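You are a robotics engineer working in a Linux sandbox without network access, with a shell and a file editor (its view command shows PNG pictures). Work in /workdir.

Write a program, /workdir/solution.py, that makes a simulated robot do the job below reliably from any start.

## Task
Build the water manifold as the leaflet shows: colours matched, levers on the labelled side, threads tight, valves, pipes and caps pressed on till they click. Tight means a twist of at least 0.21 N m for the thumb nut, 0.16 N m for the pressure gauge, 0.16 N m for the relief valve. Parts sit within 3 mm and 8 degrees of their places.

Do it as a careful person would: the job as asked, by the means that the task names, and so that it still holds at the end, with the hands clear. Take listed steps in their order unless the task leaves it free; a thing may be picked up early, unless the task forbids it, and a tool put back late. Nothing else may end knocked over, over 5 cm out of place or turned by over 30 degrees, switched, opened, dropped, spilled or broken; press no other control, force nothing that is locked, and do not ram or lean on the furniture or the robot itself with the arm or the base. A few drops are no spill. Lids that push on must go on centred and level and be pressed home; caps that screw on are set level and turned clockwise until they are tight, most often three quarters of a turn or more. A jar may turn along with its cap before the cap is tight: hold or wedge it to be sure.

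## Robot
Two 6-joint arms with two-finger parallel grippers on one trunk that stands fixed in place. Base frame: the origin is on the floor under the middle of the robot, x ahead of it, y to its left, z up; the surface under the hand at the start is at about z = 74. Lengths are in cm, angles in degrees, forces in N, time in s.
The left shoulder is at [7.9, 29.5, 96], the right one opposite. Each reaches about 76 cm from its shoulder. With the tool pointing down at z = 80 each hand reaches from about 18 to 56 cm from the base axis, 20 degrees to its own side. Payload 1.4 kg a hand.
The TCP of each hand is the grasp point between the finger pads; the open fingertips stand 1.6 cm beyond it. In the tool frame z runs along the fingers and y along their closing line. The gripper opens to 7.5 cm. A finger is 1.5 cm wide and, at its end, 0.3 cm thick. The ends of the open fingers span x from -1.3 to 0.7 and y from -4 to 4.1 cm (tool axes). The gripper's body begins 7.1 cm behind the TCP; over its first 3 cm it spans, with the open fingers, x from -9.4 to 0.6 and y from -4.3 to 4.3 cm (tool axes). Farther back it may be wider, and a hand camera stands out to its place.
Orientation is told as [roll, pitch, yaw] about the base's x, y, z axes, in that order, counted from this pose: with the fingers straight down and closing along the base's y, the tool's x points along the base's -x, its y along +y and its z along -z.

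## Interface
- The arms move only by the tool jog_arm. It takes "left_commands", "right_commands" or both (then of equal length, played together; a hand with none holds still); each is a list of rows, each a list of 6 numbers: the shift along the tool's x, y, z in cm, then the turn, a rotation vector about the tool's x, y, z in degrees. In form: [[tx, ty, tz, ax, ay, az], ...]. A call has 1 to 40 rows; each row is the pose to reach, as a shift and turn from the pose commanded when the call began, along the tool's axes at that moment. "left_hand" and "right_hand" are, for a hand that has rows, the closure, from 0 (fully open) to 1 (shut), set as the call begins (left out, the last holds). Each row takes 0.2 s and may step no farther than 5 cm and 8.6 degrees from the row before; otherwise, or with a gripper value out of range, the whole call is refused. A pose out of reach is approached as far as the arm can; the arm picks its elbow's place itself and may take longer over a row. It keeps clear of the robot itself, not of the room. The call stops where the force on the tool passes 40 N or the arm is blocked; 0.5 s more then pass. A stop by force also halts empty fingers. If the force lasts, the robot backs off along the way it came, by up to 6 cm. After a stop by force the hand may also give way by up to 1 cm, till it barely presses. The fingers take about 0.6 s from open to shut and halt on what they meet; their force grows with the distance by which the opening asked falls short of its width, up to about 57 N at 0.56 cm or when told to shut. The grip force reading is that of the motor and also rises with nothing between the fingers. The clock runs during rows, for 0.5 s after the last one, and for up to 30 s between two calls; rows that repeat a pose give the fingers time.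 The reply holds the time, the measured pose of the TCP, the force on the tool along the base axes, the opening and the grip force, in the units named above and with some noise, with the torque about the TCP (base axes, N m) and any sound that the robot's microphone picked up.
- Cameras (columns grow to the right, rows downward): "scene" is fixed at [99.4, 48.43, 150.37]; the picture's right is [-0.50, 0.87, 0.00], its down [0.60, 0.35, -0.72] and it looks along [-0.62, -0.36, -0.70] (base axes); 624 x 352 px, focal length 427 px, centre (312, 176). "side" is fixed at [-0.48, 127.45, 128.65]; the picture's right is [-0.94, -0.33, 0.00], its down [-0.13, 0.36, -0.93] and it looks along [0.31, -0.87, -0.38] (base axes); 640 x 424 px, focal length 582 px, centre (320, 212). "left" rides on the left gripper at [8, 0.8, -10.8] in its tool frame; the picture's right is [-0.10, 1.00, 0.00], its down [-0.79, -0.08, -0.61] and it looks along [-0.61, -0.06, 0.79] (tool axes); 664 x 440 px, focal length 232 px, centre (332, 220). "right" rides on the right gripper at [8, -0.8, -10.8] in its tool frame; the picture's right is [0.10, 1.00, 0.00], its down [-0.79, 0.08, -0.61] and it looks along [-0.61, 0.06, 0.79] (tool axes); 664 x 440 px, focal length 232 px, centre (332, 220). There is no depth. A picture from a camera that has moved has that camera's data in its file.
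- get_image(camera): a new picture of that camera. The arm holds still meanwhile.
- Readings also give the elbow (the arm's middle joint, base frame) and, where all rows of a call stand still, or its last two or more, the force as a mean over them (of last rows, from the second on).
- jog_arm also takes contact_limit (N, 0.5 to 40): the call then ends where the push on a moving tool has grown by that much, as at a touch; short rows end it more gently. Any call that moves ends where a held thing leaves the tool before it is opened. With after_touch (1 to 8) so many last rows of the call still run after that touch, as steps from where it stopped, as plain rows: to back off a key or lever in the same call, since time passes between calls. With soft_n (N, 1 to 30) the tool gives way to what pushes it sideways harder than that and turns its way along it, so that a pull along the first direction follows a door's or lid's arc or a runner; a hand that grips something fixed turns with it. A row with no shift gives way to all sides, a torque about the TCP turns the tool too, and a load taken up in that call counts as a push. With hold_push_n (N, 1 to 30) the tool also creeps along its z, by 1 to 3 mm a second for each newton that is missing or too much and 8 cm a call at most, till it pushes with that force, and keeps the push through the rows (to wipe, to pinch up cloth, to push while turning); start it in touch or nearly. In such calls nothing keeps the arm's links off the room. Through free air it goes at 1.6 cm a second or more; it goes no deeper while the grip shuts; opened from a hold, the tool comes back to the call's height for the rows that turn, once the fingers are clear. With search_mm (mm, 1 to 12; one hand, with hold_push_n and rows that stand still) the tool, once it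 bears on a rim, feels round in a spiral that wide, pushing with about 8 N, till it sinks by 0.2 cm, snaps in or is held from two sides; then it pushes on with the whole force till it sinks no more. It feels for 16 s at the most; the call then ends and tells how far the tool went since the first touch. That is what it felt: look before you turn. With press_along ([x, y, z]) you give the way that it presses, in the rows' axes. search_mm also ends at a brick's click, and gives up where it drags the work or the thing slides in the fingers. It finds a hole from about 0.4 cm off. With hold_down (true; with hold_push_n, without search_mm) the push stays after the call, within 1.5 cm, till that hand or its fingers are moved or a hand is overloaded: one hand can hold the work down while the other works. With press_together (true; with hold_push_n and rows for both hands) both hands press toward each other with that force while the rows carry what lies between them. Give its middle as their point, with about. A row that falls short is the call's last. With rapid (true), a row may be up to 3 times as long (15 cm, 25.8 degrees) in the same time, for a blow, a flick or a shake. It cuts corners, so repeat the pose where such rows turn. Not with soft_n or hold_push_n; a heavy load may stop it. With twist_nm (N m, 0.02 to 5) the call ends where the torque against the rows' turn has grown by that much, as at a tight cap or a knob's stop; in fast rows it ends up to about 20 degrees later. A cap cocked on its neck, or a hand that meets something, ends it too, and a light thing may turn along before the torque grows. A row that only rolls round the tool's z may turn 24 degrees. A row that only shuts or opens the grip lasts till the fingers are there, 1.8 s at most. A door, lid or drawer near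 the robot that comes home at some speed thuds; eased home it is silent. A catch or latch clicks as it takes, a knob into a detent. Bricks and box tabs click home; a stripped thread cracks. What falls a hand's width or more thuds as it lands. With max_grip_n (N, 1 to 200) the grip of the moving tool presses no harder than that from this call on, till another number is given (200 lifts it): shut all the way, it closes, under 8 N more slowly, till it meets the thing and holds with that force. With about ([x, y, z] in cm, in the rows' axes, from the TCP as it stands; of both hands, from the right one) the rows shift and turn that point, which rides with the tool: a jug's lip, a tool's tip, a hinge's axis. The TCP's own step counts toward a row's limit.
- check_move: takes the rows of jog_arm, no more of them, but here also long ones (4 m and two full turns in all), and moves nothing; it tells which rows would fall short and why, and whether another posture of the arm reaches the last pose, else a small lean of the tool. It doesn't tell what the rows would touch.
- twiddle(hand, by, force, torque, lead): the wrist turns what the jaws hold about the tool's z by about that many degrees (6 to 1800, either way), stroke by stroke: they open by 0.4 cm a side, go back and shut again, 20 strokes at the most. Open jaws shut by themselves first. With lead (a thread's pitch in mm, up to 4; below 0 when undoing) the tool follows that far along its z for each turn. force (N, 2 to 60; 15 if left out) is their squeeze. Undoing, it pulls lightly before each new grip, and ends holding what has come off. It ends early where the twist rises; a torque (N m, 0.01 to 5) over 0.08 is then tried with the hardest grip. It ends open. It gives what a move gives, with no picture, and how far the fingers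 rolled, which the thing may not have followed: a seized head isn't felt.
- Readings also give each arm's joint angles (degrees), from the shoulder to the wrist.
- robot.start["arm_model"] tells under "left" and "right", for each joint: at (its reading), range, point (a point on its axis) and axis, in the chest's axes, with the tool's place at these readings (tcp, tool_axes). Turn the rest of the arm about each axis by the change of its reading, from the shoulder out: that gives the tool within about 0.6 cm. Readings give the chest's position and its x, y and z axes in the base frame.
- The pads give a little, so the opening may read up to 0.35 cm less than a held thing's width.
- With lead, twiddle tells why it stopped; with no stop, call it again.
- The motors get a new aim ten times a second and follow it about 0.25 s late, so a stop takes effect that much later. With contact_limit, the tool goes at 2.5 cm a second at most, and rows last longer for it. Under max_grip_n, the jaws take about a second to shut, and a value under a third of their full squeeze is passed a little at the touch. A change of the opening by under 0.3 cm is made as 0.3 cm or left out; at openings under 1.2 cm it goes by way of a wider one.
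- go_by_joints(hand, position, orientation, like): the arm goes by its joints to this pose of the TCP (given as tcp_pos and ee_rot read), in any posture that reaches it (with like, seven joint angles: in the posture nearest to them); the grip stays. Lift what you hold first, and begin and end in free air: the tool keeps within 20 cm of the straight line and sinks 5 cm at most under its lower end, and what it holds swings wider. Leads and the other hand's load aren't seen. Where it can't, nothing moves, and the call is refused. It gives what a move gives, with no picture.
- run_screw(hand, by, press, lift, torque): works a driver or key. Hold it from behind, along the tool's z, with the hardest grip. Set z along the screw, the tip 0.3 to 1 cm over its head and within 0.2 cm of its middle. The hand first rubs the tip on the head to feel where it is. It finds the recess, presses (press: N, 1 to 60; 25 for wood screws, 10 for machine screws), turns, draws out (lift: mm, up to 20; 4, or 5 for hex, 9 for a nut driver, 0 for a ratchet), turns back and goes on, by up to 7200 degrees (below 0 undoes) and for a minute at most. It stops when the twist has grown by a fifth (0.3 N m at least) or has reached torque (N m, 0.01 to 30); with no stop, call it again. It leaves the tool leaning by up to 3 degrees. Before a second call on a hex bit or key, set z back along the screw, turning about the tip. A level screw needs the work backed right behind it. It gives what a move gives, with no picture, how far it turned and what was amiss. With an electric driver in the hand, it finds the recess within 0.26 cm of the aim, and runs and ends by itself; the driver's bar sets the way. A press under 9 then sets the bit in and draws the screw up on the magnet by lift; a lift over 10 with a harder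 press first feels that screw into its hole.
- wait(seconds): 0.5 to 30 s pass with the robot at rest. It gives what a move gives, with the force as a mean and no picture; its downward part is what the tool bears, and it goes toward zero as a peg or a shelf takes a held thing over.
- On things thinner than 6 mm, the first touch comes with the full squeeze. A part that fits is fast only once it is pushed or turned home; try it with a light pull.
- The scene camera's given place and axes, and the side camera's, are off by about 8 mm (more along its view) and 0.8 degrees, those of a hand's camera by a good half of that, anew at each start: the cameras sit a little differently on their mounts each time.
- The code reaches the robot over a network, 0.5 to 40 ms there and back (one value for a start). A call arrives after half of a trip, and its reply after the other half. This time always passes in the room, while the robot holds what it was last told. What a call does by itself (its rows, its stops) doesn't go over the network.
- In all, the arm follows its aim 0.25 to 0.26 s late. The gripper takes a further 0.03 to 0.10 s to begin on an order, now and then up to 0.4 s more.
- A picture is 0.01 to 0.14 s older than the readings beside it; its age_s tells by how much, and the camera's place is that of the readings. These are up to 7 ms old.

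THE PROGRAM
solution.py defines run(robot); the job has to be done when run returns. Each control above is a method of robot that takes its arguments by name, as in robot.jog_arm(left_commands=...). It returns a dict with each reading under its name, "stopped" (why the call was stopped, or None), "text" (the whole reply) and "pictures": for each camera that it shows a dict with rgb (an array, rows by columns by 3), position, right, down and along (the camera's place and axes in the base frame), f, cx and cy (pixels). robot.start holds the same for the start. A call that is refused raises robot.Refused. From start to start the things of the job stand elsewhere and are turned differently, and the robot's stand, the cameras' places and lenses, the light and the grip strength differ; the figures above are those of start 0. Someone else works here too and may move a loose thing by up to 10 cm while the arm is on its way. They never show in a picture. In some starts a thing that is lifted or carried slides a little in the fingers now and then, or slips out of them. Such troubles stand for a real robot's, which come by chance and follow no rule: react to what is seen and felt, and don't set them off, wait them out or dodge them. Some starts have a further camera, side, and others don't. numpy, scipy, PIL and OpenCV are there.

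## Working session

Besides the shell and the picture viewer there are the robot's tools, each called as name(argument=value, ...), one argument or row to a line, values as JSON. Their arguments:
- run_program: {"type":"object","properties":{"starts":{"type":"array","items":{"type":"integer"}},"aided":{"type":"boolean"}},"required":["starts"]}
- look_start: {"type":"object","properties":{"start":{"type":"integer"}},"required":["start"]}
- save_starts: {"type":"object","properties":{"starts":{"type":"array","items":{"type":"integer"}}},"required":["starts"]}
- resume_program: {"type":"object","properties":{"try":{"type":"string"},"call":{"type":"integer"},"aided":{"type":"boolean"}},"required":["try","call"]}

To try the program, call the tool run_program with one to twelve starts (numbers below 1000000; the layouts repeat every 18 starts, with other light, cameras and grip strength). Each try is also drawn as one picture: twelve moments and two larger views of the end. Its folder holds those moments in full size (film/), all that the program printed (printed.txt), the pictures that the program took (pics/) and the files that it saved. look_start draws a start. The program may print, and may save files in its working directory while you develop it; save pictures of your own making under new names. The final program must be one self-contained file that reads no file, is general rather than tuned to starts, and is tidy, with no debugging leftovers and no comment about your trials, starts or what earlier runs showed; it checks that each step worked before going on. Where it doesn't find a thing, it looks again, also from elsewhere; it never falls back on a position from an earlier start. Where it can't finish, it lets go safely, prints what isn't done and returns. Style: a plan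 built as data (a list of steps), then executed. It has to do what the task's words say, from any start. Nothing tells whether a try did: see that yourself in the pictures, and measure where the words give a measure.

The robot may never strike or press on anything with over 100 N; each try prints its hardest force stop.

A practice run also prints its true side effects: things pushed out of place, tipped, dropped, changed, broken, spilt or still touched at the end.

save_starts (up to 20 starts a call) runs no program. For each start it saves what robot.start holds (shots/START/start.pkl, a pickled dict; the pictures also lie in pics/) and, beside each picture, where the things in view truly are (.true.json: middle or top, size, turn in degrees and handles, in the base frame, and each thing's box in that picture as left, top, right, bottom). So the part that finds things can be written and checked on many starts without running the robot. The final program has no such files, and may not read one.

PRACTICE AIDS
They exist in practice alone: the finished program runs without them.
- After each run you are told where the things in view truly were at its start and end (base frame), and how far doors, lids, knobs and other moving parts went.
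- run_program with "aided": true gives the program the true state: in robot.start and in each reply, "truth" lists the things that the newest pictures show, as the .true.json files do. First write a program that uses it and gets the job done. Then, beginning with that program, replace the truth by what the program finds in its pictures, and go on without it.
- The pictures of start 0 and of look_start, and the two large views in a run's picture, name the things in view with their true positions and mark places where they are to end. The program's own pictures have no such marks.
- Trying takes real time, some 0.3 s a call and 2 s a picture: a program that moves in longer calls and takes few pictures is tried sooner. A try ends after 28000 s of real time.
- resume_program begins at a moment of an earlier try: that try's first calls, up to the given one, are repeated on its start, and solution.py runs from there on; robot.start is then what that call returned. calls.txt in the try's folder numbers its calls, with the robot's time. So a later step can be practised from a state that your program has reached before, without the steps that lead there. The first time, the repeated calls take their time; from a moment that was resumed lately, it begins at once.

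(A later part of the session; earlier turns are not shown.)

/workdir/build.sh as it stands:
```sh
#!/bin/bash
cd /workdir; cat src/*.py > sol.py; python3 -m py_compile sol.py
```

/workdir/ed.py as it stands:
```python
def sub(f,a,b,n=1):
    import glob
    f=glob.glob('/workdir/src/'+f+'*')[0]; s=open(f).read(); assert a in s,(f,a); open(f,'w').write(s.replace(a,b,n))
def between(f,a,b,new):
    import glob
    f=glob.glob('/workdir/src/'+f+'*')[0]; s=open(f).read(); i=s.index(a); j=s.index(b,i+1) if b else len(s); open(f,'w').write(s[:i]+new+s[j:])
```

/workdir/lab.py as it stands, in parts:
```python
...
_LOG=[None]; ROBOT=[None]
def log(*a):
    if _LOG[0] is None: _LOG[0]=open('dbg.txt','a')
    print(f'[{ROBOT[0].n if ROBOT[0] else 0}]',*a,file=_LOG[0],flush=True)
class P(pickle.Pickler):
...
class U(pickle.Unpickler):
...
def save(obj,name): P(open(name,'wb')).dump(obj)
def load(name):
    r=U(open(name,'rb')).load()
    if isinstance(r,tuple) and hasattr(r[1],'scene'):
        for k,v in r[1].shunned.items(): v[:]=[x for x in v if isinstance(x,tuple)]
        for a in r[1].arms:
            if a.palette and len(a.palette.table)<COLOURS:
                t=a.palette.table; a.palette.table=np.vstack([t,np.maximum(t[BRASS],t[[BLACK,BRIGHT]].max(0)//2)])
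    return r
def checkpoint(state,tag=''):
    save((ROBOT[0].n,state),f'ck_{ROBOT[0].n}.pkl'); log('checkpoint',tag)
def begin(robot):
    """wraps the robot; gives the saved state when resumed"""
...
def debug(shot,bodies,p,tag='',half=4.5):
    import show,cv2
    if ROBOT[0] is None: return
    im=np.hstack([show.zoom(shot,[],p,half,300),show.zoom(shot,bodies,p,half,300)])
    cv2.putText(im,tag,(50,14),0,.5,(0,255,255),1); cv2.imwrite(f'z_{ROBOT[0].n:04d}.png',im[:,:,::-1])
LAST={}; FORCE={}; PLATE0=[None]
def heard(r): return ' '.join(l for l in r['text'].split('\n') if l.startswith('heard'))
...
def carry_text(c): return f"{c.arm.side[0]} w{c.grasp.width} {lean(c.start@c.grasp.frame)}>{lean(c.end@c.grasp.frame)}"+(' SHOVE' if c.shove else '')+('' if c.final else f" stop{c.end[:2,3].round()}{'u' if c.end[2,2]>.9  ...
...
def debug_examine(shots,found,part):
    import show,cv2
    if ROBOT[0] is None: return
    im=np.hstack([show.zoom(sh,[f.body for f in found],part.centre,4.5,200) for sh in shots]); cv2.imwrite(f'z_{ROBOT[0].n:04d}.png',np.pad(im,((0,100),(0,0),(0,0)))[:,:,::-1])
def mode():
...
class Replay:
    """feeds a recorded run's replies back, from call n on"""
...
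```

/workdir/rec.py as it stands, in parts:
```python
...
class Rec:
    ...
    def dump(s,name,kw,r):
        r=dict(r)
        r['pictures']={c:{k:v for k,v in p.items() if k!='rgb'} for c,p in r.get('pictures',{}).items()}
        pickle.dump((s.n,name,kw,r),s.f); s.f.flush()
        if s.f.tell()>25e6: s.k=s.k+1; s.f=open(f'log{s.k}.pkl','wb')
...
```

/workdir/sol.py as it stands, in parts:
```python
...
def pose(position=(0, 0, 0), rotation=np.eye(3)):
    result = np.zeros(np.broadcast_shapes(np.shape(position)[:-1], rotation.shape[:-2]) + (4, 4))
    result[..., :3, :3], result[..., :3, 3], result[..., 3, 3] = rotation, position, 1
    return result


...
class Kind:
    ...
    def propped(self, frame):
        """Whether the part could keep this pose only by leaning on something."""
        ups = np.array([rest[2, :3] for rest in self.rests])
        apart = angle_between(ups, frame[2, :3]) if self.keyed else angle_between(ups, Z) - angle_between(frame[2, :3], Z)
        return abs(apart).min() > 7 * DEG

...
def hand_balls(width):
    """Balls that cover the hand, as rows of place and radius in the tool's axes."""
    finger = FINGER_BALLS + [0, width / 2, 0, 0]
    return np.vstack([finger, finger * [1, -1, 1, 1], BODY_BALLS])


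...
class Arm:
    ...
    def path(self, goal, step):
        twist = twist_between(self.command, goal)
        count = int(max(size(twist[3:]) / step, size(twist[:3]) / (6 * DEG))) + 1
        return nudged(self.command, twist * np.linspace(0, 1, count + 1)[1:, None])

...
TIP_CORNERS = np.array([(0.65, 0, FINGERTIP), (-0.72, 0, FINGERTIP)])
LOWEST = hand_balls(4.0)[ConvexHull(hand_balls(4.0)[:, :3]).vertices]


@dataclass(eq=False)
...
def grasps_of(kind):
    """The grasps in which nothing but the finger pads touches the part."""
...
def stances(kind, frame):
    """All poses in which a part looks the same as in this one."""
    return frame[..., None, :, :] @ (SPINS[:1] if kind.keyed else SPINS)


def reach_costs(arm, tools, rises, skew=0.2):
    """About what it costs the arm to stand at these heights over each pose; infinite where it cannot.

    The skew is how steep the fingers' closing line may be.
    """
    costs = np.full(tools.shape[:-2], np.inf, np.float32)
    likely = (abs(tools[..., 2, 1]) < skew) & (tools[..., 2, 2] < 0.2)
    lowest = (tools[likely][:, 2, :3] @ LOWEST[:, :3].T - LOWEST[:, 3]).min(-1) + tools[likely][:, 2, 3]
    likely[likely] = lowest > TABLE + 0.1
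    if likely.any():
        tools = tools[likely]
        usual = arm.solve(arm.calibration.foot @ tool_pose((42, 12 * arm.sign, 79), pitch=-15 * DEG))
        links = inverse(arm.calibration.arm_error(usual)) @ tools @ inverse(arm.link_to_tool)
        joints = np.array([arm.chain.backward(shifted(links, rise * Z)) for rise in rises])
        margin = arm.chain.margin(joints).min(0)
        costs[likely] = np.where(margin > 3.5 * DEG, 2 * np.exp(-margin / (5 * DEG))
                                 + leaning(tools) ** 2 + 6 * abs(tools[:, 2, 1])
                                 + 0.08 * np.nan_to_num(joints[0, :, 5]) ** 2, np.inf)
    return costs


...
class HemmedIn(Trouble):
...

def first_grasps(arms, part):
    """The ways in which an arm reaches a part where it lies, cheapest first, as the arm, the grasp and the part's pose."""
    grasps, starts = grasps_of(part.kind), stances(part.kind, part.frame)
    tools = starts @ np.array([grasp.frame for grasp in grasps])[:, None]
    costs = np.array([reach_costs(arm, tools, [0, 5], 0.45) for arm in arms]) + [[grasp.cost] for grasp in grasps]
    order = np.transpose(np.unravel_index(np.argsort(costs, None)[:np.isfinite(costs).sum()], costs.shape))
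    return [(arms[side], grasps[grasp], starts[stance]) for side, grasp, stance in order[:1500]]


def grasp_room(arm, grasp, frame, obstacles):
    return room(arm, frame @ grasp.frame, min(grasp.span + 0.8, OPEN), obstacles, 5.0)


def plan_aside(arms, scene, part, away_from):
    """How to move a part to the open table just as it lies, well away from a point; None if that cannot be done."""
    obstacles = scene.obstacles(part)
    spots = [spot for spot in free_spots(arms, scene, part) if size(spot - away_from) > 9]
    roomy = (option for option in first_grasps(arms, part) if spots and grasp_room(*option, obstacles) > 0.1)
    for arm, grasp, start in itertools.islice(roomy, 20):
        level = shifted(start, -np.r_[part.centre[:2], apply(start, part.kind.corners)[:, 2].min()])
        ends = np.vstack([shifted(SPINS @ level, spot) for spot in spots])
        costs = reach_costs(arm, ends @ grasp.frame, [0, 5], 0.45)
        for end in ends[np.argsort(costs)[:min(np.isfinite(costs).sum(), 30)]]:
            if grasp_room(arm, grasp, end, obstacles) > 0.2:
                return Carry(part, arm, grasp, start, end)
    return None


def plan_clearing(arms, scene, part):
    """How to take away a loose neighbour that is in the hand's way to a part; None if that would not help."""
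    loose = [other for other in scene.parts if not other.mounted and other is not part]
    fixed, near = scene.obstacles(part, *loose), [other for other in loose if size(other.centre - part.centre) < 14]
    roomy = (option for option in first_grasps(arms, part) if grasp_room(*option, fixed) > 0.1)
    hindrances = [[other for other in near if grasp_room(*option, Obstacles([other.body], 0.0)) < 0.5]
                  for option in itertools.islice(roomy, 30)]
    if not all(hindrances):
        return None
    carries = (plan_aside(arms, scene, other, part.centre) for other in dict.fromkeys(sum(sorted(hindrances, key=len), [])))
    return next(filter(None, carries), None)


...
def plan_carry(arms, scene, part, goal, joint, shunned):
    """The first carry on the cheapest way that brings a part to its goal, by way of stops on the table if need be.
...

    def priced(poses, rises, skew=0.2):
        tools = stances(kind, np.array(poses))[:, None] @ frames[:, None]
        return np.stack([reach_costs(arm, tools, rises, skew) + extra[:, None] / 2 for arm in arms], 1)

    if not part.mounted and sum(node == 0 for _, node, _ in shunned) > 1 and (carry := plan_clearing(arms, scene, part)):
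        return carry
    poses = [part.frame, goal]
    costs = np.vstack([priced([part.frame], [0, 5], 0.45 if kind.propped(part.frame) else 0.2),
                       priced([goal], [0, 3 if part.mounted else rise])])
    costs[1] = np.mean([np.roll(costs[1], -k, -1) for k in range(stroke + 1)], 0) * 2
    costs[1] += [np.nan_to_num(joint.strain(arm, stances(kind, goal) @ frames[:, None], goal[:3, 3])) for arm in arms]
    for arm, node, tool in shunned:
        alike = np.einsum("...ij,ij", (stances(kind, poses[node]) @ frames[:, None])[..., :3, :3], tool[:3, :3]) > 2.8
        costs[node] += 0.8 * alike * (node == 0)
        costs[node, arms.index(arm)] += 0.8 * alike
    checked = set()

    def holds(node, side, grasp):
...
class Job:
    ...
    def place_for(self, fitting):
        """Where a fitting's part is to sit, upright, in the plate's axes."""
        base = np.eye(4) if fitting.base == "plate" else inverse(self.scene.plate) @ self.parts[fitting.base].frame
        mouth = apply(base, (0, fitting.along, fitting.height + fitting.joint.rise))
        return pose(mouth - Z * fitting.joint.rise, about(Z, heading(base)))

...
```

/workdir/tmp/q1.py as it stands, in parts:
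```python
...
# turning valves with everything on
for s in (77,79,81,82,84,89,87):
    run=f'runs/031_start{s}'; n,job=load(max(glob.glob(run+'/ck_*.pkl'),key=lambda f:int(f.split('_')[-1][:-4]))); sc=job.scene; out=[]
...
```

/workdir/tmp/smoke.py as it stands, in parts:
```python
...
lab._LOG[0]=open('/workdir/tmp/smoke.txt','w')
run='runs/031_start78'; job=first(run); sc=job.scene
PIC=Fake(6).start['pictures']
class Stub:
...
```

```bash
cd /workdir && ./py - <<'E'
from ed import *
sub('70','''def first_grasps(arms, part):
    """The ways in which an arm reaches a part where it lies, cheapest first, as the arm, the grasp and the part's pose."""
    grasps, starts = grasps_of(part.kind), stances(part.kind, part.frame)
    tools = starts @ np.array([grasp.frame for grasp in grasps])[:, None]
    costs = np.array([reach_costs(arm, tools, [0, 5], 0.45) for arm in arms]) + [[grasp.cost] for grasp in grasps]
''','''def first_grasps(arms, part, skew=STEEP_SKEW):
    """The ways in which an arm reaches a part where it lies, cheapest first, as the arm, the grasp and the part's pose."""
    grasps, starts = grasps_of(part.kind), stances(part.kind, part.frame)
    tools = starts @ np.array([grasp.frame for grasp in grasps])[:, None]
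    costs = np.array([reach_costs(arm, tools, [0, 5], skew) for arm in arms]) + [[grasp.cost] for grasp in grasps]
''')
sub('70','''LOWEST = hand_balls(4.0)[ConvexHull(hand_balls(4.0)[:, :3]).vertices]
''','''LOWEST = hand_balls(4.0)[ConvexHull(hand_balls(4.0)[:, :3]).vertices]
SKEW, STEEP_SKEW = 0.2, 0.45
''')
sub('70','def reach_costs(arm, tools, rises, skew=0.2):','def reach_costs(arm, tools, rises, skew=SKEW):')
sub('70','costs = reach_costs(arm, ends @ grasp.frame, [0, 5], 0.45)','costs = reach_costs(arm, ends @ grasp.frame, [0, 5], STEEP_SKEW)')
sub('70','''    roomy = (option for option in first_grasps(arms, part) if grasp_room(*option, fixed) > 0.1)
''','''    roomy = (option for option in first_grasps(arms, part, skew_for(part)) if grasp_room(*option, fixed) > 0.1)
''')
sub('70','def priced(poses, rises, skew=0.2):','def priced(poses, rises, skew=SKEW):')
sub('70','''    costs = np.vstack([priced([part.frame], [0, 5], 0.45 if kind.propped(part.frame) else 0.2),
                       priced([goal], [0, 3 if part.mounted else rise])])
''','''    costs = np.vstack([priced([part.frame], [0, 5], skew_for(part)), priced([goal], [0, 3 if part.mounted else rise])])
''')
sub('70','''def first_grasps(''','''def skew_for(part):
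    return STEEP_SKEW if part.kind.propped(part.frame) else SKEW


def first_grasps(''')
E
./build.sh; sed -i "s/for s in (77,79,81,82,84,89,87):/for s in (77,79,81,82,84,89,87):/" tmp/q1.py; for s in 77 79 81 82 84 89 87; do ls runs/031_start$s/ck_* | sort -t_ -k3 -n | tail -2; grep -a "checkpoint END" runs/031_start$s/dbg.txt; done; ./py tmp/q1.py 2>&1 | tail -40
```

```text
runs/031_start77/ck_730.pkl
runs/031_start77/ck_863.pkl
[1922] checkpoint END real 3841 cpu 114 sim 2527.2 rss 220 done 19
runs/031_start79/ck_724.pkl
runs/031_start79/ck_782.pkl
[1978] checkpoint END real 3921 cpu 95 sim 2601.8 rss 209 done 19
runs/031_start81/ck_939.pkl
runs/031_start81/ck_1005.pkl
[1826] checkpoint END real 3702 cpu 114 sim 2439.4 rss 220 done 19
runs/031_start82/ck_756.pkl
runs/031_start82/ck_903.pkl
[1740] checkpoint END real 3447 cpu 103 sim 2347.3 rss 211 done 19
runs/031_start84/ck_658.pkl
runs/031_start84/ck_726.pkl
[1816] checkpoint END real 3584 cpu 94 sim 2437.1 rss 221 done 19
runs/031_start89/ck_836.pkl
runs/031_start89/ck_964.pkl
[1911] checkpoint END real 3909 cpu 99 sim 2511.6 rss 220 done 19
runs/031_start87/ck_878.pkl
runs/031_start87/ck_1035.pkl
[2204] checkpoint END real 4202 cpu 105 sim 2734.2 rss 214 done 19
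relief valve rel [  0.97 -39.26   1.7 ] zrow [ 0.   -0.99  0.11] rests [array([0., 0., 1.]), array([-0.99,  0.  ,  0.11])]
   {('right', 2.75, ('tray-1', 'pegs-1', 'green pipe')): 1, ('right', 2.75, ('pegs-1', 'green pipe')): 12, ('right', 2.19, ('pegs-1',)): 3, ('right', 2.19, ('pegs-1', 'green pipe')): 1, ('right', 5.58, ('green pipe',)): 12, ('right', 5.58, ('tray-1', 'green pipe')): 5, ('right', 5.58, ('tray-1', 'green pipe', 'white pipe')): 1, ('right', 5.58, ('pegs-1', 'green pipe')): 4}
[0]   plan failed: start [0 0] goal [134 103] stops 152 checked 111
green pipe r w1.8 -10>-10 stop[ 37. -24.]u 2.310030698776245
('green pipe', 'r w1.8 -10>-10 stop[ 37. -24.]u') 0.37978649139404297
green lever valve rel [10.77 32.23  1.02] zrow [ 0.28 -0.96  0.  ] rests [array([0., 0., 1.]), array([0.28, 0.96, 0.  ]), array([ 0.28, -0.96,  0.  ])]
   {('left', 3.49, ('tray1', 'manifold bar')): 1, ('left', 3.49, ('tray1',)): 6, ('left', 5.0, ('tray1',)): 2}
[56.23 46.82 75.02] [40.1  47.21 74.  ]
[0]   plan failed: start [0 0] goal [111  56] stops 432 checked 24
green lever valve l w3.49 -30>-30 SHOVE stop[60. 48.] 3.1954147815704346
{'manifold bar': 20, 'spacer sleeve': 57, 'thumb nut': 72, 'pressure gauge': 72, 'relief valve': 79, 'test cap': 72, 'blue lever valve': 638, 'red lever valve': 638, 'white lever valve': 638, 'green lever valve': 638, 'blue pipe': 81, 'red pipe': 81, 'white pipe': 81, 'green pipe': 81}
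Traceback (most recent call last):
  File "/workdir/tmp/q1.py", line 18, in <module>
    try: out.append(carry_text(plan_carry(job.arms,sc,job.parts[f.name],sc.plate@job.place_for(f),f.joint,[])))
                                                      ~~~~~~~~~^^^^^^^^
KeyError: 'valve 1'
```

```bash
cd /workdir && ls runs/031_start77 | wc -l; ls runs/031_start77 | head -30; du -sh runs/031_start77; df -h /workdir | tail -1; cat rec.py; cat tmp/p4.py | head -30
```

```text
100
calls.txt
ck_120.pkl
ck_176.pkl
ck_326.pkl
ck_345.pkl
ck_385.pkl
ck_526.pkl
ck_664.pkl
ck_730.pkl
ck_863.pkl
dbg.txt
film.png
printed.txt
solution.py
z_0124.png
z_0144.png
z_0176.png
z_0179.png
z_0197.png
z_0200.png
z_0203.png
z_0262.png
z_0266.png
z_0326.png
z_0330.png
z_0345.png
z_0349.png
z_0368.png
z_0385.png
z_0392.png
60M	runs/031_start77
/dev/vda        252G  4.9G   77G   6% /
"""Recording wrapper used while developing."""
import pickle, numpy as np
class Rec:
    def __init__(s, robot):
        s.r=robot; s.Refused=robot.Refused; s.start=robot.start; s.f=open('log.pkl','wb'); s.n=0; s.k=0
        s.dump('start',{},robot.start)
    def dump(s,name,kw,r):
        r=dict(r)
        r['pictures']={c:{k:v for k,v in p.items() if k!='rgb'} for c,p in r.get('pictures',{}).items()}
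        pickle.dump((s.n,name,kw,r),s.f); s.f.flush()
        if s.f.tell()>25e6: s.k=s.k+1; s.f=open(f'log{s.k}.pkl','wb')
    def __getattr__(s,name):
        fn=getattr(s.r,name)
        def call(**kw):
            s.n+=1
            try: r=fn(**kw)
            except s.Refused as e:
                pickle.dump((s.n,name,kw,{'refused':str(e),'pictures':{}}),s.f); raise
            s.dump(name,kw,r); return r
        return call
def load(d):
    import glob
    out=[]
    for name in sorted(glob.glob(d+'/log*.pkl')):
        with open(name,'rb') as f:
            while True:
                try: out.append(pickle.load(f))
                except EOFError: break
    return out
from lab import *
import lab,glob,collections
def first(run):
    cks=sorted(int(f.split('_')[-1][:-4]) for f in glob.glob(run+'/ck_*.pkl')); return load(f'{run}/ck_{cks[0]}.pkl')[1]
def why(job,p):
    sc=job.scene; kind=p.kind
    print(kind.name,'rel',apply(inverse(sc.plate),p.centre),'zrow',p.frame[2,:3], 'rests',[r[2,:3] for r in kind.rests])
    things={'table':[],'trunk':[(TRUNK,sc.trunk)],'leaflet':sc.leaflet,**{f'tray{k}':[(TRAY,f)] for k,f in sc.trays.items()},**{f'pegs{k}':[(PEGS[k],f)] for k,f in sc.trays.items()},**{q.kind.name:[q.body] for q in sc.parts if q is not p}}
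    things={k:Obstacles(v) for k,v in things.items()}; C=collections.Counter()
    for arm in job.arms:
        for g in grasps_of(kind):
            tools=stances(kind,p.frame)@g.frame; c=reach_costs(arm,tools,[0,5])
            for t in tools[np.isfinite(c)]:
                r={k:round(room(arm,t,min(g.span+.8,OPEN),o,5.),2) for k,o in things.items()}
                C[(arm.side,g.width,tuple(k for k,v in r.items() if v<.08) if max(r.values())>0 else 'all')]+=1
    print('  ',dict(C))
if __name__=='__main__':
  lab._LOG[0]=sys.stdout
  for k in STOCK:
    C=collections.defaultdict(list)
    for g in grasps_of(k): C[g.width].append(round(np.degrees(np.arccos(-g.frame[2,2].clip(-1,1)))*np.sign(g.frame[2,0])))
    if 'red' in k.name or 'valve' not in k.name and 'pipe' not in k.name or k is RELIEF: print(k.name,{w:(len(v),sorted(set(map(int,v)))) for w,v in C.items()})
  for run in ['026_start37','026_start39']:
    job=first('runs/'+run)
    for p in job.scene.parts:
        if p.frame[2,2]<.9 and ('valve' in p.kind.name or 'pipe' in p.kind.name): why(job,p)
```

```bash
cd /workdir && sed -i "s#run='runs/031_start78'#run='runs/031_start'+(sys.argv[1] if len(sys.argv)>1 else '77')#; s#PIC=Fake(6)#PIC=Fake(int(run.split('start')[-1])%18)#" tmp/smoke.py && cat >> tmp/smoke.py <<'E'
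out=[]
for f in VALVE_STEP:
    try: out.append(carry_text(plan_carry(job.arms,sc,job.parts[f.name],sc.plate@job.place_for(f),f.joint,[])))
    except Trouble as t: out.append('-')
print(sc.plate[:2,3],out)
E
(time ./py tmp/smoke.py 77) 2>&1 | tail -40
```

```text
spacer at the inlet end 64 75
bar 93 104
thumb nut at the inlet end 173 221
pressure gauge 212 298
relief valve 294 428
valve 1 615 823
lever check at valve 1: the blue lever valve had to be turned by 9 degrees
lever check at valve 3: the white lever valve had to be turned by 9 degrees
lever check at valve 1 687 897
pipe 1 913 1159
cap 1 1050 1307
last lever check at valve 1: the blue lever valve had to be turned by 9 degrees
last lever check at valve 3: the white lever valve had to be turned by 9 degrees
last lever check at valve 1 1125 1432
27
[35.55 10.9 ] ['r w2.34 50>50', 'r w2.34 -55>-55', 'r w2.34 -55>-55', 'l w2.34 -55>-55']

real	2m12.020s
user	2m11.856s
sys	0m0.269s
```

```bash
cd /workdir && ls -laS runs/031_start77 | head -20; ls runs/031_start77 | tail -5; ls -la runs/030_start69 | sort -k5 -n | tail -8; ls runs/030_start69 | wc -l; cat tmp/z2.py; cat lg
```

```text
total 60640
-rw-r--r--  1 agent agent 4617174 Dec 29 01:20 ck_863.pkl
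-rw-r--r--  1 agent agent 4616994 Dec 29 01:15 ck_730.pkl
-rw-r--r--  1 agent agent 4616814 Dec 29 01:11 ck_664.pkl
-rw-r--r--  1 agent agent 4616600 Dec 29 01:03 ck_526.pkl
-rw-r--r--  1 agent agent 4616384 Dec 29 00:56 ck_385.pkl
-rw-r--r--  1 agent agent 4616194 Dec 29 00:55 ck_345.pkl
-rw-r--r--  1 agent agent 4616019 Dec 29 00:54 ck_326.pkl
-rw-r--r--  1 agent agent 4615810 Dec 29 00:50 ck_176.pkl
-rw-r--r--  1 agent agent 4615593 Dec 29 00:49 ck_120.pkl
-rw-r--r--  1 agent agent 1451329 Jan  1  1970 film.png
-rw-r--r--  1 agent agent  299294 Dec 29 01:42 z_1716.png
-rw-r--r--  1 agent agent  287542 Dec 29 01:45 z_1816.png
-rw-r--r--  1 agent agent  285863 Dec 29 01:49 z_1898.png
-rw-r--r--  1 agent agent  279948 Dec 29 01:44 z_1766.png
-rw-r--r--  1 agent agent  277616 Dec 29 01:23 z_0962.png
-rw-r--r--  1 agent agent  273375 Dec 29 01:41 z_1661.png
-rw-r--r--  1 agent agent  271876 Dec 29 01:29 z_1215.png
-rw-r--r--  1 agent agent  264136 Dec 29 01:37 z_1505.png
-rw-r--r--  1 agent agent  264096 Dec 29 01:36 z_1448.png
z_1816.png
z_1875.png
z_1878.png
z_1898.png
z_1921.png
-rw-r--r--  1 agent agent 4615810 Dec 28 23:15 ck_166.pkl
-rw-r--r--  1 agent agent 4616023 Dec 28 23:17 ck_239.pkl
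-rw-r--r--  1 agent agent 4616214 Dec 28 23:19 ck_321.pkl
-rw-r--r--  1 agent agent 4616430 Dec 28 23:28 ck_469.pkl
-rw-r--r--  1 agent agent 4616629 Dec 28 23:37 ck_729.pkl
-rw-r--r--  1 agent agent 4616814 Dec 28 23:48 ck_937.pkl
-rw-r--r--  1 agent agent 4616994 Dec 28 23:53 ck_1012.pkl
-rw-r--r--  1 agent agent 4617174 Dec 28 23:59 ck_1148.pkl
102
import sys,cv2,numpy as np
fs=[f'/workdir/runs/{a.split(":")[0]}/z_{int(a.split(":")[1]):04d}.png' for a in sys.argv[1:]]
ims=[cv2.imread(f) for f in fs]
for im,a in zip(ims,sys.argv[1:]): cv2.putText(im,a,(3,290),0,.5,(0,255,255),1)
while len(ims)%2: ims.append(ims[0]*0)
cv2.imwrite('/workdir/tmp/b.png',np.vstack([np.hstack(ims[i:i+2]) for i in range(0,len(ims),2)]))
#!/bin/bash
# lg RUN from to [grep -v pattern]: log lines between two call numbers
awk -v a=$2 -v b=$3 '{n=$1; gsub(/[\[\]]/,"",n); if (n+0>=a && n+0<=b) print}' /workdir/runs/$1/dbg.txt | sed 's/; the commanded pose is now the measured one//; s/real .* sim/sim/; s/  */ /g; s/\[ /[/g' | grep -v "${4:-xxxx}" | cut -c1-${W:-170}
```

```bash
cd /workdir && cat src/80_skills.py
```

```text
# ---------------------------------------------------------------- picking up and putting down

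PINCH = np.array([PAD_MIDDLE, 0, FINGERTIP - 0.7])


class Gone(Trouble):
    """A part is not where it was thought to be."""


def standoff(arm, tool, width, least):
    """The lowest pose above this one, and at least so far above it, that is well clear of everything."""
    obstacles, heights = arm.scene.obstacles(arm.held), least + np.arange(-2.1, 9, 0.7)
    poses = shifted(tool, arm.scene.way_up(tool) * heights[:, None])
    gaps = [arm.gap_at(each, obstacles, width) if arm.chain.margin(each) > 2 * DEG else -9 for each in arm.solve(poses)]
    return poses[np.argmax(np.minimum(gaps, CLEAR) - 0.5 * (heights < least - 0.1) * (least + 3 - heights))]


def opening_for(arm, span, tool, part):
    """An opening that leaves about as much room beside a part as beside its neighbours."""
    margins, obstacles = np.array([0.25, 0.4, 0.6, 0.9, 1.3]), arm.scene.obstacles(part)
    widths = np.minimum(span + 2 * margins, OPEN)
    gaps = [room(arm, tool, width, obstacles, 4.0) for width in widths]
    return widths[np.argmax(np.minimum(gaps, margins) + 0.1 * margins)]


def headroom(part, tool):
    """How far the tool must rise from a grasp for its fingertips to be over the part."""
    return apply(part.frame, part.kind.skin)[:, 2].max() + 0.6 - apply(tool, Z * FINGERTIP)[2]


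def reach_down(arm, part, grasp):
    """Looks at a part closely and puts the open fingers round it."""
    scene, name = arm.scene, part.kind.name
    above = headroom(part, part.frame @ grasp.frame)
    arm.travel(standoff(arm, part.frame @ grasp.frame, OPEN, above + 2.0), OPEN)
    shots = [arm.look()]
    seen = track(shots, scene, part)
    if seen is None:
        shots = [arm.look_at(part.centre, 20)]
        seen = track(shots, scene, part)
        arm.travel(standoff(arm, part.frame @ grasp.frame, OPEN, above + 2.0))
    debug(shots[-1], [part.body], part.centre, 'hover')
    if seen is False:
        raise Gone(f"the {name} is not where it was")
    if not part.mounted and second_thought(shots[-1], scene, part):
        raise Trouble(f"the {name} looks different from near")
    for other in scene.parts:
        if other is not part and not other.mounted and size(other.centre - part.centre) < 12:
            track(shots, scene, other, 1.0)
    width = opening_for(arm, grasp.span, part.frame @ grasp.frame, part)
    hover = shifted(part.frame @ grasp.frame, above * scene.way_up(part.frame @ grasp.frame))
    arm.check(arm.line(hover, width=width))
    arm.settle(hover, 0.12, 0.3)
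    shots.append(arm.look())
    if not (track(shots, scene, part, 0.5, 0.4 if seen else 0.6) or seen and track(shots[1:], scene, part) is not False):
        raise Gone(f"the {name} is not where it was")
    tool = part.frame @ grasp.frame
    arm.check(arm.shift(tool[:3, 3] - arm.tool[:3, 3], 0.7))
    arm.settle(tool, 0.08, 0.08, 8)
    log('  down', tw(arm.tool, tool), 'open', round(width, 2), force(arm))
    if size(twist_between(arm.tool, tool)[3:] / [0.4, 0.4, 0.7 if part.kind in (SPACER, CAP) else 0.4]) > 1:
        part.unsure = not part.mounted and part.kind is not BAR
        raise Trouble(f"the fingers do not get down to the {name}")


def take_hold(arm, part, grasp):
    """Shuts the fingers on the part that is between them."""
    tool = part.frame @ grasp.frame
    arm.play([arm.command] * 3, 0.0)
    log('  shut', arm.width, grasp.width, tw(arm.tool, tool))
    if abs(arm.width - grasp.width) > 0.5:
        raise Trouble(f"the fingers did not shut on the {part.kind.name} as they should")
    slip = twist_between(pose(PINCH), inverse(arm.tool) @ tool @ pose(PINCH)) * [0, 1, 0, 1, 0, 1]
    arm.held, arm.held_width = part, arm.width
    arm.hold = nudged(pose(PINCH), slip) @ pose(-PINCH) @ inverse(grasp.frame)


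def sight_held(arm, shot):
    """Corrects the pose of the held part in the hand, in case it has slid."""
    view, kind = copy.copy(shot), arm.held.kind
    view.camera, lever_shows = arm.lens, kind in VALVES.values() and abs(arm.hold[1, 0]) < 0.8

    def fit_from(hold, slide):
        spread = np.diag([0.8 * DEG, 10 * slide * DEG, 0.8 * DEG, slide, 0.04, slide]) ** 2
        spread[:3, :3] += np.outer(hold[:3, 2], hold[:3, 2]) * ((5 if lever_shows else 1) * DEG) ** 2
        return refine([view], kind.solids, hold, carried(spread, PINCH, hold[:3, 3]), (), (6, 4, 2.5, 1.5))

    shifts = lattice(0.2, 7)[:, [0, 2, 1]]
    holds = swing(about(Y, np.arange(-40, 41, 5) * DEG), PINCH) @ arm.hold
    scores = np.array([likeness(view, kind, hold, view.open, shifts)[0] for hold in holds])
    scores -= 0.1 * dot(shifts, shifts) + 0.1 * abs(np.linspace(-1, 1, len(holds)))[:, None]
    best, shift = np.unravel_index(scores.argmax(), scores.shape)
    slid = shifted(holds[best], shifts[shift])
    slid = turn_lever(view, kind, slid, view.open) if lever_shows else slid
    fit, other = fit_from(arm.hold, 0.1), fit_from(slid, 0.25)
    log('  held', fit.hits, round(fit.share, 2), tw(arm.hold, fit.frame), '| other', other.hits, tw(arm.hold, other.frame), arm.width)
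    swung = size(twist_between(arm.hold, other.frame)[:2])
    end_on = abs(other.frame[:3, 2] @ unit(apply(other.frame, kind.middle) - view.origin)) > 0.99 and not kind.squat
    if other.hits > (1.3 + 2 * swung * kind.squat) * fit.hits + 5 and other.share > 0.5 and not end_on:
        fit = other
    debug(view, [(kind.solids, fit.frame)], apply(fit.frame, kind.middle), 'held') if fit is other or fit.share < .5 else 0
    if fit.share > 0.25:
        arm.hold = fit.frame


def lift(arm):
    """Raises the held part clear of what it stood on, and out from under the robot's beam."""
    under = BEAM_FRONT + 1.5 - apply(inverse(arm.scene.trunk) @ arm.load, arm.held.kind.skin)[:, 0].min()
    up = 2.5 * arm.scene.way_up(arm.tool)
    arm.check(arm.shift(up + max(under - up[0], 0) * X, 0.6))
    arm.check(arm.line(standoff(arm, arm.tool, arm.width, 2.1), 1.0))
    sight_held(arm, arm.look())


class Descent:
    """Lets a held part down to its seat under a light push, told by how far the command leads the soft arm."""

    def __init__(self, arm, seat, rise):
        self.arm, self.seat, self.rise, self.free = arm, seat, rise, arm.lead + 0.5
        self.sag, self.felt_about = np.nan_to_num(arm.chain.backward(arm.command) - arm.joints), False

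    @property
    def height(self):
        return self.arm.load[2, 3] - self.seat[2, 3]

    @property
    def aside(self):
        return size((self.arm.load - self.seat)[:2, 3])

    @property
    def push(self):
        return self.arm.lead - self.free

    def approach(self):
        """Goes down till the part touches or enters its mate."""
        for _ in range(10):
            before = self.height
            self.step(np.zeros(3), -0.3)
            if self.height > self.rise + 0.1 and self.height < before - 0.1:
                self.free = self.arm.lead
                self.sag = np.nan_to_num(self.arm.chain.backward(self.arm.command) - self.arm.joints)
            if self.push > 0.5 or self.height < self.rise - 0.1:
                break

    def step(self, offset, up, hop=()):
        """Moves towards an offset from the seat's axis and up by so much, by way of the heights of a hop."""
        arm = self.arm
        miss = twist_between(arm.load, shifted(self.seat, offset))
        aim = shifted(arm.command, [*np.clip(0.8 * miss[3:5], -0.25, 0.25), up])
        arm.check(arm.play([shifted(aim, height * Z) for height in (*hop, 0)]))
        log('    step', offset[:2], tw(self.seat, arm.load), 'push', round(self.push, 2), force(arm), truth(arm))

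    def feel_in(self, entry, hop, stride):
        """Sets the part down at place after place along a spiral till it sinks in. Gives whether it did."""
        sunk = self.rise - entry
        for angle in np.sqrt(4 * math.pi * np.r_[0, 0, 0, np.arange(46)]):
            if self.height < sunk or self.aside > 0.8:
                break
            if angle > 0 and not self.felt_about:
                sunk, self.felt_about = min(sunk, self.height - 0.15), True
            offset = stride * angle / (2 * math.pi) * np.array([math.cos(angle), math.sin(angle), 0])
            self.step(offset, max(self.push - 0.7, -0.4), hop if angle else ())
        return self.height < sunk

    def is_in(self, proud):
        """Whether the part stands upright in its mate, and has not tipped in the fingers or slid down beside it."""
        if self.felt_about and not self.arm.held.kind.squat:
            sight_held(self.arm, self.arm.look())
        log('    is in?', tw(self.seat, self.arm.load))
        return self.aside < 0.7 and -0.5 < self.height < proud and self.arm.load[2, 2] > math.cos(9 * DEG)

    def sink(self, push):
        """Lets the part down as far as it goes, without pressing it sideways."""
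        for _ in range(14):
            arm, before = self.arm, self.height
            aside = (arm.told - arm.command)[:2, 3]
            arm.check(arm.shift([*0.5 * aside, self.push - min(max(before, 0) + 0.6, push)], 0.5))
            log('    sink', tw(self.seat, arm.load), 'push', round(self.push, 2), force(arm), truth(arm))
            if before - self.height < 0.06 and size(aside) < 0.3:
                break


def let_go(arm):
    """Takes the push off, opens the fingers and lifts them clear."""
    part, width = arm.held, arm.width
    arm.relax()
    part.frame, arm.held = part.frame if arm.emptied else arm.load, None
    span = max(width, 0 if part.kind is BAR else 2 * abs(apply(arm.hold, part.kind.skin)[:, 1]).max())
    arm.play([arm.command] * 2, opening_for(arm, span, arm.tool, part))
    arm.check(arm.shift(Z * (headroom(part, arm.tool) + 1.0), 0.8))


def set_down(arm, place):
    """Puts the held part down on the table."""
    part = arm.held
    arm.travel(standoff(arm, place @ inverse(arm.hold), arm.width, 2.1))
    sight_held(arm, arm.look())
    arm.check(arm.line(shifted(place, 0.9 * Z) @ inverse(arm.hold)))
    arm.settle(shifted(place, 0.9 * Z) @ inverse(arm.hold), 0.2, 0.25, 8)
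    descent = Descent(arm, place, 0.0)
    descent.approach()
    descent.sink(0.5)
    let_go(arm)
    part.frame = shifted(place, (part.frame - place)[:3, 3] * [1, 1, 0])
    part.unsure = part.kind.squat and unsteady(part.kind, place) or part.kind.propped(place)


def examine(arm, part):
    """Looks at a part that may have tumbled from three sides, to tell whether it is there and how it lies."""
    scene, area = arm.scene, part.centre + lattice(2.0, 1)
    outward = unit((part.centre - apply(arm.calibration.foot, arm.chain.points[0])) * [1, 1, 0])
    shots = [arm.look_at(part.centre, 17, unit(about(Z, aside * DEG) @ outward - Z)) for aside in (-80, 0, 80)]
    scene.forget(part)
    for propped in (None, part.kind):
        found = find_parts(shots, scene, area, True, propped)
        seen = next((each for each in found if each.kind is part.kind), None)
        if seen and seen.edges > 0.6:
            break
    debug_examine(shots, found, part)
    scene.parts += [each for each in found if each is not seen and each.edges > 0.6]
    if seen is None:
        raise Gone(f"the {part.kind.name} is not where it was")
    part.frame, part.unsure = seen.frame, False
    log('  examined', part.kind.name, part.centre, 'tilt', round(np.degrees(np.arccos(part.frame[2, 2].clip(-1, 1)))), 'propped' * int(part.kind.propped(part.frame)), round(seen.edges, 2), true_part(part))
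    scene.parts.append(part)


# ---------------------------------------------------------------- the mounting plate and what is on it

def sight_mount(arm, shot, skip=None):
    """Fits the plate, with all that is mounted on it, to a picture."""
    scene = arm.scene
    solids = PLATE + STUDS + [Solid(apply(inverse(scene.plate) @ part.frame, solid.corners), solid.colour)
                              for part in scene.parts if part.mounted and part not in (skip, arm.held)
                              for solid in part.kind.solids]
    spread = carried(9 * arm.calibration.uncertainty(shot.told[0], shot.camera), shot.origin, scene.plate[:3, 3])
    others = [(arm.held.kind.solids, shot.camera @ inverse(arm.lens) @ arm.hold)] if arm.held else []
    others += [skip.body] if skip else []
    return refine([shot], solids, scene.plate, spread + spreads(0.1, 0.1, 0.1, 0.1), others, (8, 5, 3, 2, 1.5), 4.0)


def find_plate(arm):
    """Looks for the plate afresh, as it may have been moved."""
    scene = arm.scene
    for along in ((0.4, 0, -1), (0.3, -0.5, -1), (0.3, 0.5, -1)):
        shot = arm.look_at(scene.plate[:3, 3], 30, unit(np.array(along)))
        for guess in (scene.plate, search_plate(shot)):
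            if guess is not None:
                others = [(part.kind.solids, guess @ inverse(scene.plate) @ part.frame)
                          for part in scene.parts if part.mounted]
                fit = refine([shot], PLATE, guess, spreads(0.3, 3, 0.7, 0.15), others, (8, 5, 3, 2, 1.5), 4.0)
                log('  plate', fit.hits, round(fit.share, 2), tw(scene.plate, fit.frame))
                if fit.hits > 30 and fit.share > 0.55:
                    scene.move_plate(pose([*fit.frame[:2, 3], TABLE], about(Z, heading(fit.frame))))
                    return
    raise Trouble("the mounting plate is not to be seen")


def present(arm, place, rise):
    """Brings the held part right over its mate. The place is told in the plate's axes. Gives the seat's pose."""
    scene = arm.scene
    for fresh in (False, True):
        if fresh:
            find_plate(arm)
        arm.travel(standoff(arm, shifted(scene.plate @ place, Z * rise) @ inverse(arm.hold), arm.width, 2.1))
        for close in (False, True):
            shot = arm.look()
            sight_held(arm, shot)
            fit = sight_mount(arm, shot)
            seat = fit.frame @ place
            log('  mount', fit.hits, fit.total, tw(scene.plate @ place, seat))
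            debug(shot, [(PLATE + STUDS, fit.frame), (arm.held.kind.solids, arm.load)] + [(p.kind.solids, fit.frame @ inverse(arm.scene.plate) @ p.frame) for p in arm.scene.parts if p.mounted], shifted(seat, Z * rise)[:3, 3], 'mount') if close else 0
            if not fresh and (fit.share < 0.4 < fit.total / 100 or size((seat - scene.plate @ place)[:2, 3]) > 0.6):
                break
            tool = shifted(seat, Z * (rise + 0.9)) @ inverse(arm.hold)
            if not close:
                arm.check(arm.line(tool, 1.0))
            arm.settle(tool, 0.06 if close else 0.15, 0.25)
        else:
            return seat


def looks_right(miss):
    return size(miss[3:]) < 0.33 and size(miss[:2]) < 7 * DEG


def sight_seated(arm, shot, part, place, spin, rises):
    """Fits a part on its mate to a picture, once from each of some heights over its place. Spin is in degrees."""
    scene, kind = arm.scene, part.kind
    shot.camera = scene.plate @ inverse(sight_mount(arm, shot, part).frame) @ shot.camera
    seat = scene.plate @ place
    seat = turn_lever(shot, kind, seat, clear_view(shot, scene, part)) if spin > 5 else seat
    spread = spreads(0.3, 0.3, 0.1, 0.3) if kind is BAR else spreads(2, spin, 0.06, 0.3)
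    return [refine([shot], kind.solids, shifted(seat, up * Z), spread, scene.bodies(part), (4, 2.5, 1.5)) for up in rises]


def inspect(arm, part, place, fast):
    """Measures a part that was just let go on its mate. Gives its twist from its place, or None if it is not there.

    It takes a second look, from another side, where the first one is poor or goes against what was felt.
    """
    miss = None
    for again in (False, True):
        shot = arm.look_at(part.centre, 16, unit(np.array([0.7, 0, -1]))) if again else arm.look()
        fits = sight_seated(arm, shot, part, place, 0.01, (0, 0.5, 1.0))
        fit = max(fits, key=lambda each: each.hits * (1.15 if fast and each is fits[0] else 1))
        log('  inspect', [each.hits for each in fits], fit.total, tw(arm.scene.plate @ place, fit.frame), truth(arm, part.kind))
        debug(shot, [(part.kind.solids, fit.frame)], part.centre, 'inspect')
        if fit.hits > 12 and fit.share > 0.4:
            part.frame, miss = fit.frame, twist_between(arm.scene.plate @ place, fit.frame)
            if looks_right(miss) or not fast:
                break
    return miss


def lever_turn(arm, valve, place):
    """By how much a valve is turned from its place, seen from the lever's side; from three places if it seems to be."""
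    turns = []
    for aside in (0, -0.35, 0.35):
        shot = arm.look_at(valve.centre, 17, unit(arm.scene.plate[:3, :3] @ [0.9, aside, -1]))
        fit = sight_seated(arm, shot, valve, place, 6, [0])[0]
        log('  lever', fit.hits, fit.total, tw(arm.scene.plate @ place, fit.frame), 'from', shot.origin - valve.centre, true_yaw(valve.kind))
        debug(shot, [(valve.kind.solids, fit.frame)], valve.centre, 'lever')
        if fit.hits > 25 and fit.share > 0.4:
            turns.append(twist_between(arm.scene.plate @ place, fit.frame)[2])
            if abs(turns[0]) < 3 * DEG:
                break
    if not turns:
        raise Trouble(f"the lever of the {valve.kind.name} is not to be seen")
    return np.median(turns)


def read_labels(arm, bar):
    """The colours of the labels under the bar's ports."""
    patch = np.c_[tuple(combinations([-1.3], np.linspace(-1, 1, 7), [1.5, 1.7, 1.9]))]
    odds = np.zeros((len(PORTS), len(LABELLED)))
    for aside in (0, 0.4, -0.4):
        shot = arm.look_at(bar.centre, 19, unit(bar.frame[:3, :3] @ [1, aside, -0.9]))
        shot.camera = arm.scene.plate @ inverse(sight_mount(arm, shot).frame) @ shot.camera
        for k, port in enumerate(PORTS):
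            points = apply(bar.frame, patch + Y * port)
            odds[k] += [np.mean(shot.odds_at(colour, shot.project(points)) * shot.shows(points))
                        for colour in LABELLED.values()]
        ports, colours = linear_sum_assignment(-odds)
        log('  labels', odds.round(1).tolist())
        if np.sort(odds[ports, colours])[1] > 0.5:
            return [list(LABELLED)[colour] for colour in colours]
    raise Trouble("the labels on the bar cannot be read")
```

```bash
cd /workdir && ./py - <<'E'
s=open('lab.py').read()
s=s.replace('''def checkpoint(state,tag=''):
    save((ROBOT[0].n,state),f'ck_{ROBOT[0].n}.pkl'); log('checkpoint',tag)
''','''BIG=set()
def pack(*item):
    with open('pack.pkl','ab') as f: pickle.dump(item,f)
class PackP(P):
    def persistent_id(s,o):
        if isinstance(o,np.ndarray) and o.nbytes>2e5:
            import zlib; h=zlib.crc32(o.tobytes())
            if h not in BIG: BIG.add(h); pack('big',h,zlib.compress(pickle.dumps(o),3))
            return ('big',h)
        return P.persistent_id(s,o)
def checkpoint(state,tag=''):
    import io,zlib; b=io.BytesIO(); PackP(b).dump((ROBOT[0].n,state)); pack('ck',ROBOT[0].n,zlib.compress(b.getvalue(),3)); log('checkpoint',tag)
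def picture(im):
    import cv2
    if isinstance(ROBOT[0],Replay): cv2.imwrite(f'z_{ROBOT[0].n:04d}.png',im[:,:,::-1])
    else: pack('z',ROBOT[0].n,cv2.imencode('.jpg',np.ascontiguousarray(im[:,:,::-1]),[cv2.IMWRITE_JPEG_QUALITY,88])[1].tobytes())
def unpack(run):
    import io,zlib,cv2; big={}
    class V(U):
        def persistent_load(s,p): return big[p[1]] if p[0]=='big' else U.persistent_load(s,p)
    with open(run+'/pack.pkl','rb') as f:
        while True:
            try: k,n,b=pickle.load(f)
            except (EOFError,pickle.UnpicklingError): break
            if k=='big': big[n]=pickle.loads(zlib.decompress(b))
            elif k=='ck': save(V(io.BytesIO(zlib.decompress(b))).load(),f'{run}/ck_{n}.pkl')
            else: cv2.imwrite(f'{run}/z_{n:04d}.png',cv2.imdecode(np.frombuffer(b,np.uint8),1))
''')
s=s.replace("cv2.imwrite(f'z_{ROBOT[0].n:04d}.png',im[:,:,::-1])\nLAST","picture(im)\nLAST")
s=s.replace("cv2.imwrite(f'z_{ROBOT[0].n:04d}.png',np.pad(im,((0,100),(0,0),(0,0)))[:,:,::-1])","picture(np.pad(im,((0,100),(0,0),(0,0))))")
open('lab.py','w').write(s)
open('unpack.py','w').write('''from lab import *
import lab,glob
lab.ROBOT[0]=Replay.__new__(Replay)
for run in sorted(glob.glob(f'/workdir/runs/{sys.argv[1]}_*')):
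    if os.path.exists(run+'/pack.pkl'): unpack(run)
''')
E
grep -n "picture(" lab.py; mkdir -p tmp/pk && cd tmp/pk && rm -f * && ../../py - <<'E'
import sys; sys.path.insert(0,'/workdir')
from lab import *
import lab
lab.ROBOT[0]=Replay.__new__(Replay); lab.ROBOT[0].__dict__['n']=5
n,job=load('/workdir/runs/031_start77/ck_863.pkl')
lab._LOG[0]=sys.stdout
t=time.time(); checkpoint(job); print(os.path.getsize('pack.pkl'),time.time()-t); t=time.time(); checkpoint(job); print(os.path.getsize('pack.pkl'),time.time()-t)
unpack('.'); print(os.listdir('.')); print(load('ck_5.pkl')[1].done)
E
cd /workdir; cat py; cat solution.py; tail -30 runs/031_start77/printed.txt
```

```text
39:def picture(im):
72:    cv2.putText(im,tag,(50,14),0,.5,(0,255,255),1); picture(im)
131:    im=np.hstack([show.zoom(sh,[f.body for f in found],part.centre,4.5,200) for sh in shots]); picture(np.pad(im,((0,100),(0,0),(0,0))))
[5] checkpoint 
277797 0.030984163284301758
[5] checkpoint 
306643 0.006364583969116211
['pack.pkl', 'ck_5.pkl']
{'thumb nut at the far end', 'relief valve', 'spacer at the inlet end', 'pressure gauge', 'spacer at the far end', 'thumb nut at the inlet end', 'bar'}
#!/bin/bash
PYTHONPATH=/workdir:$PYTHONPATH OMP_NUM_THREADS=1 OPENBLAS_NUM_THREADS=1 exec python3 "$@"
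import sys; sys.path.insert(0,"/workdir")
import lab
def run(robot):
    lab.main(robot)
spacer at the far end: the spacer sleeve is not home yet
```

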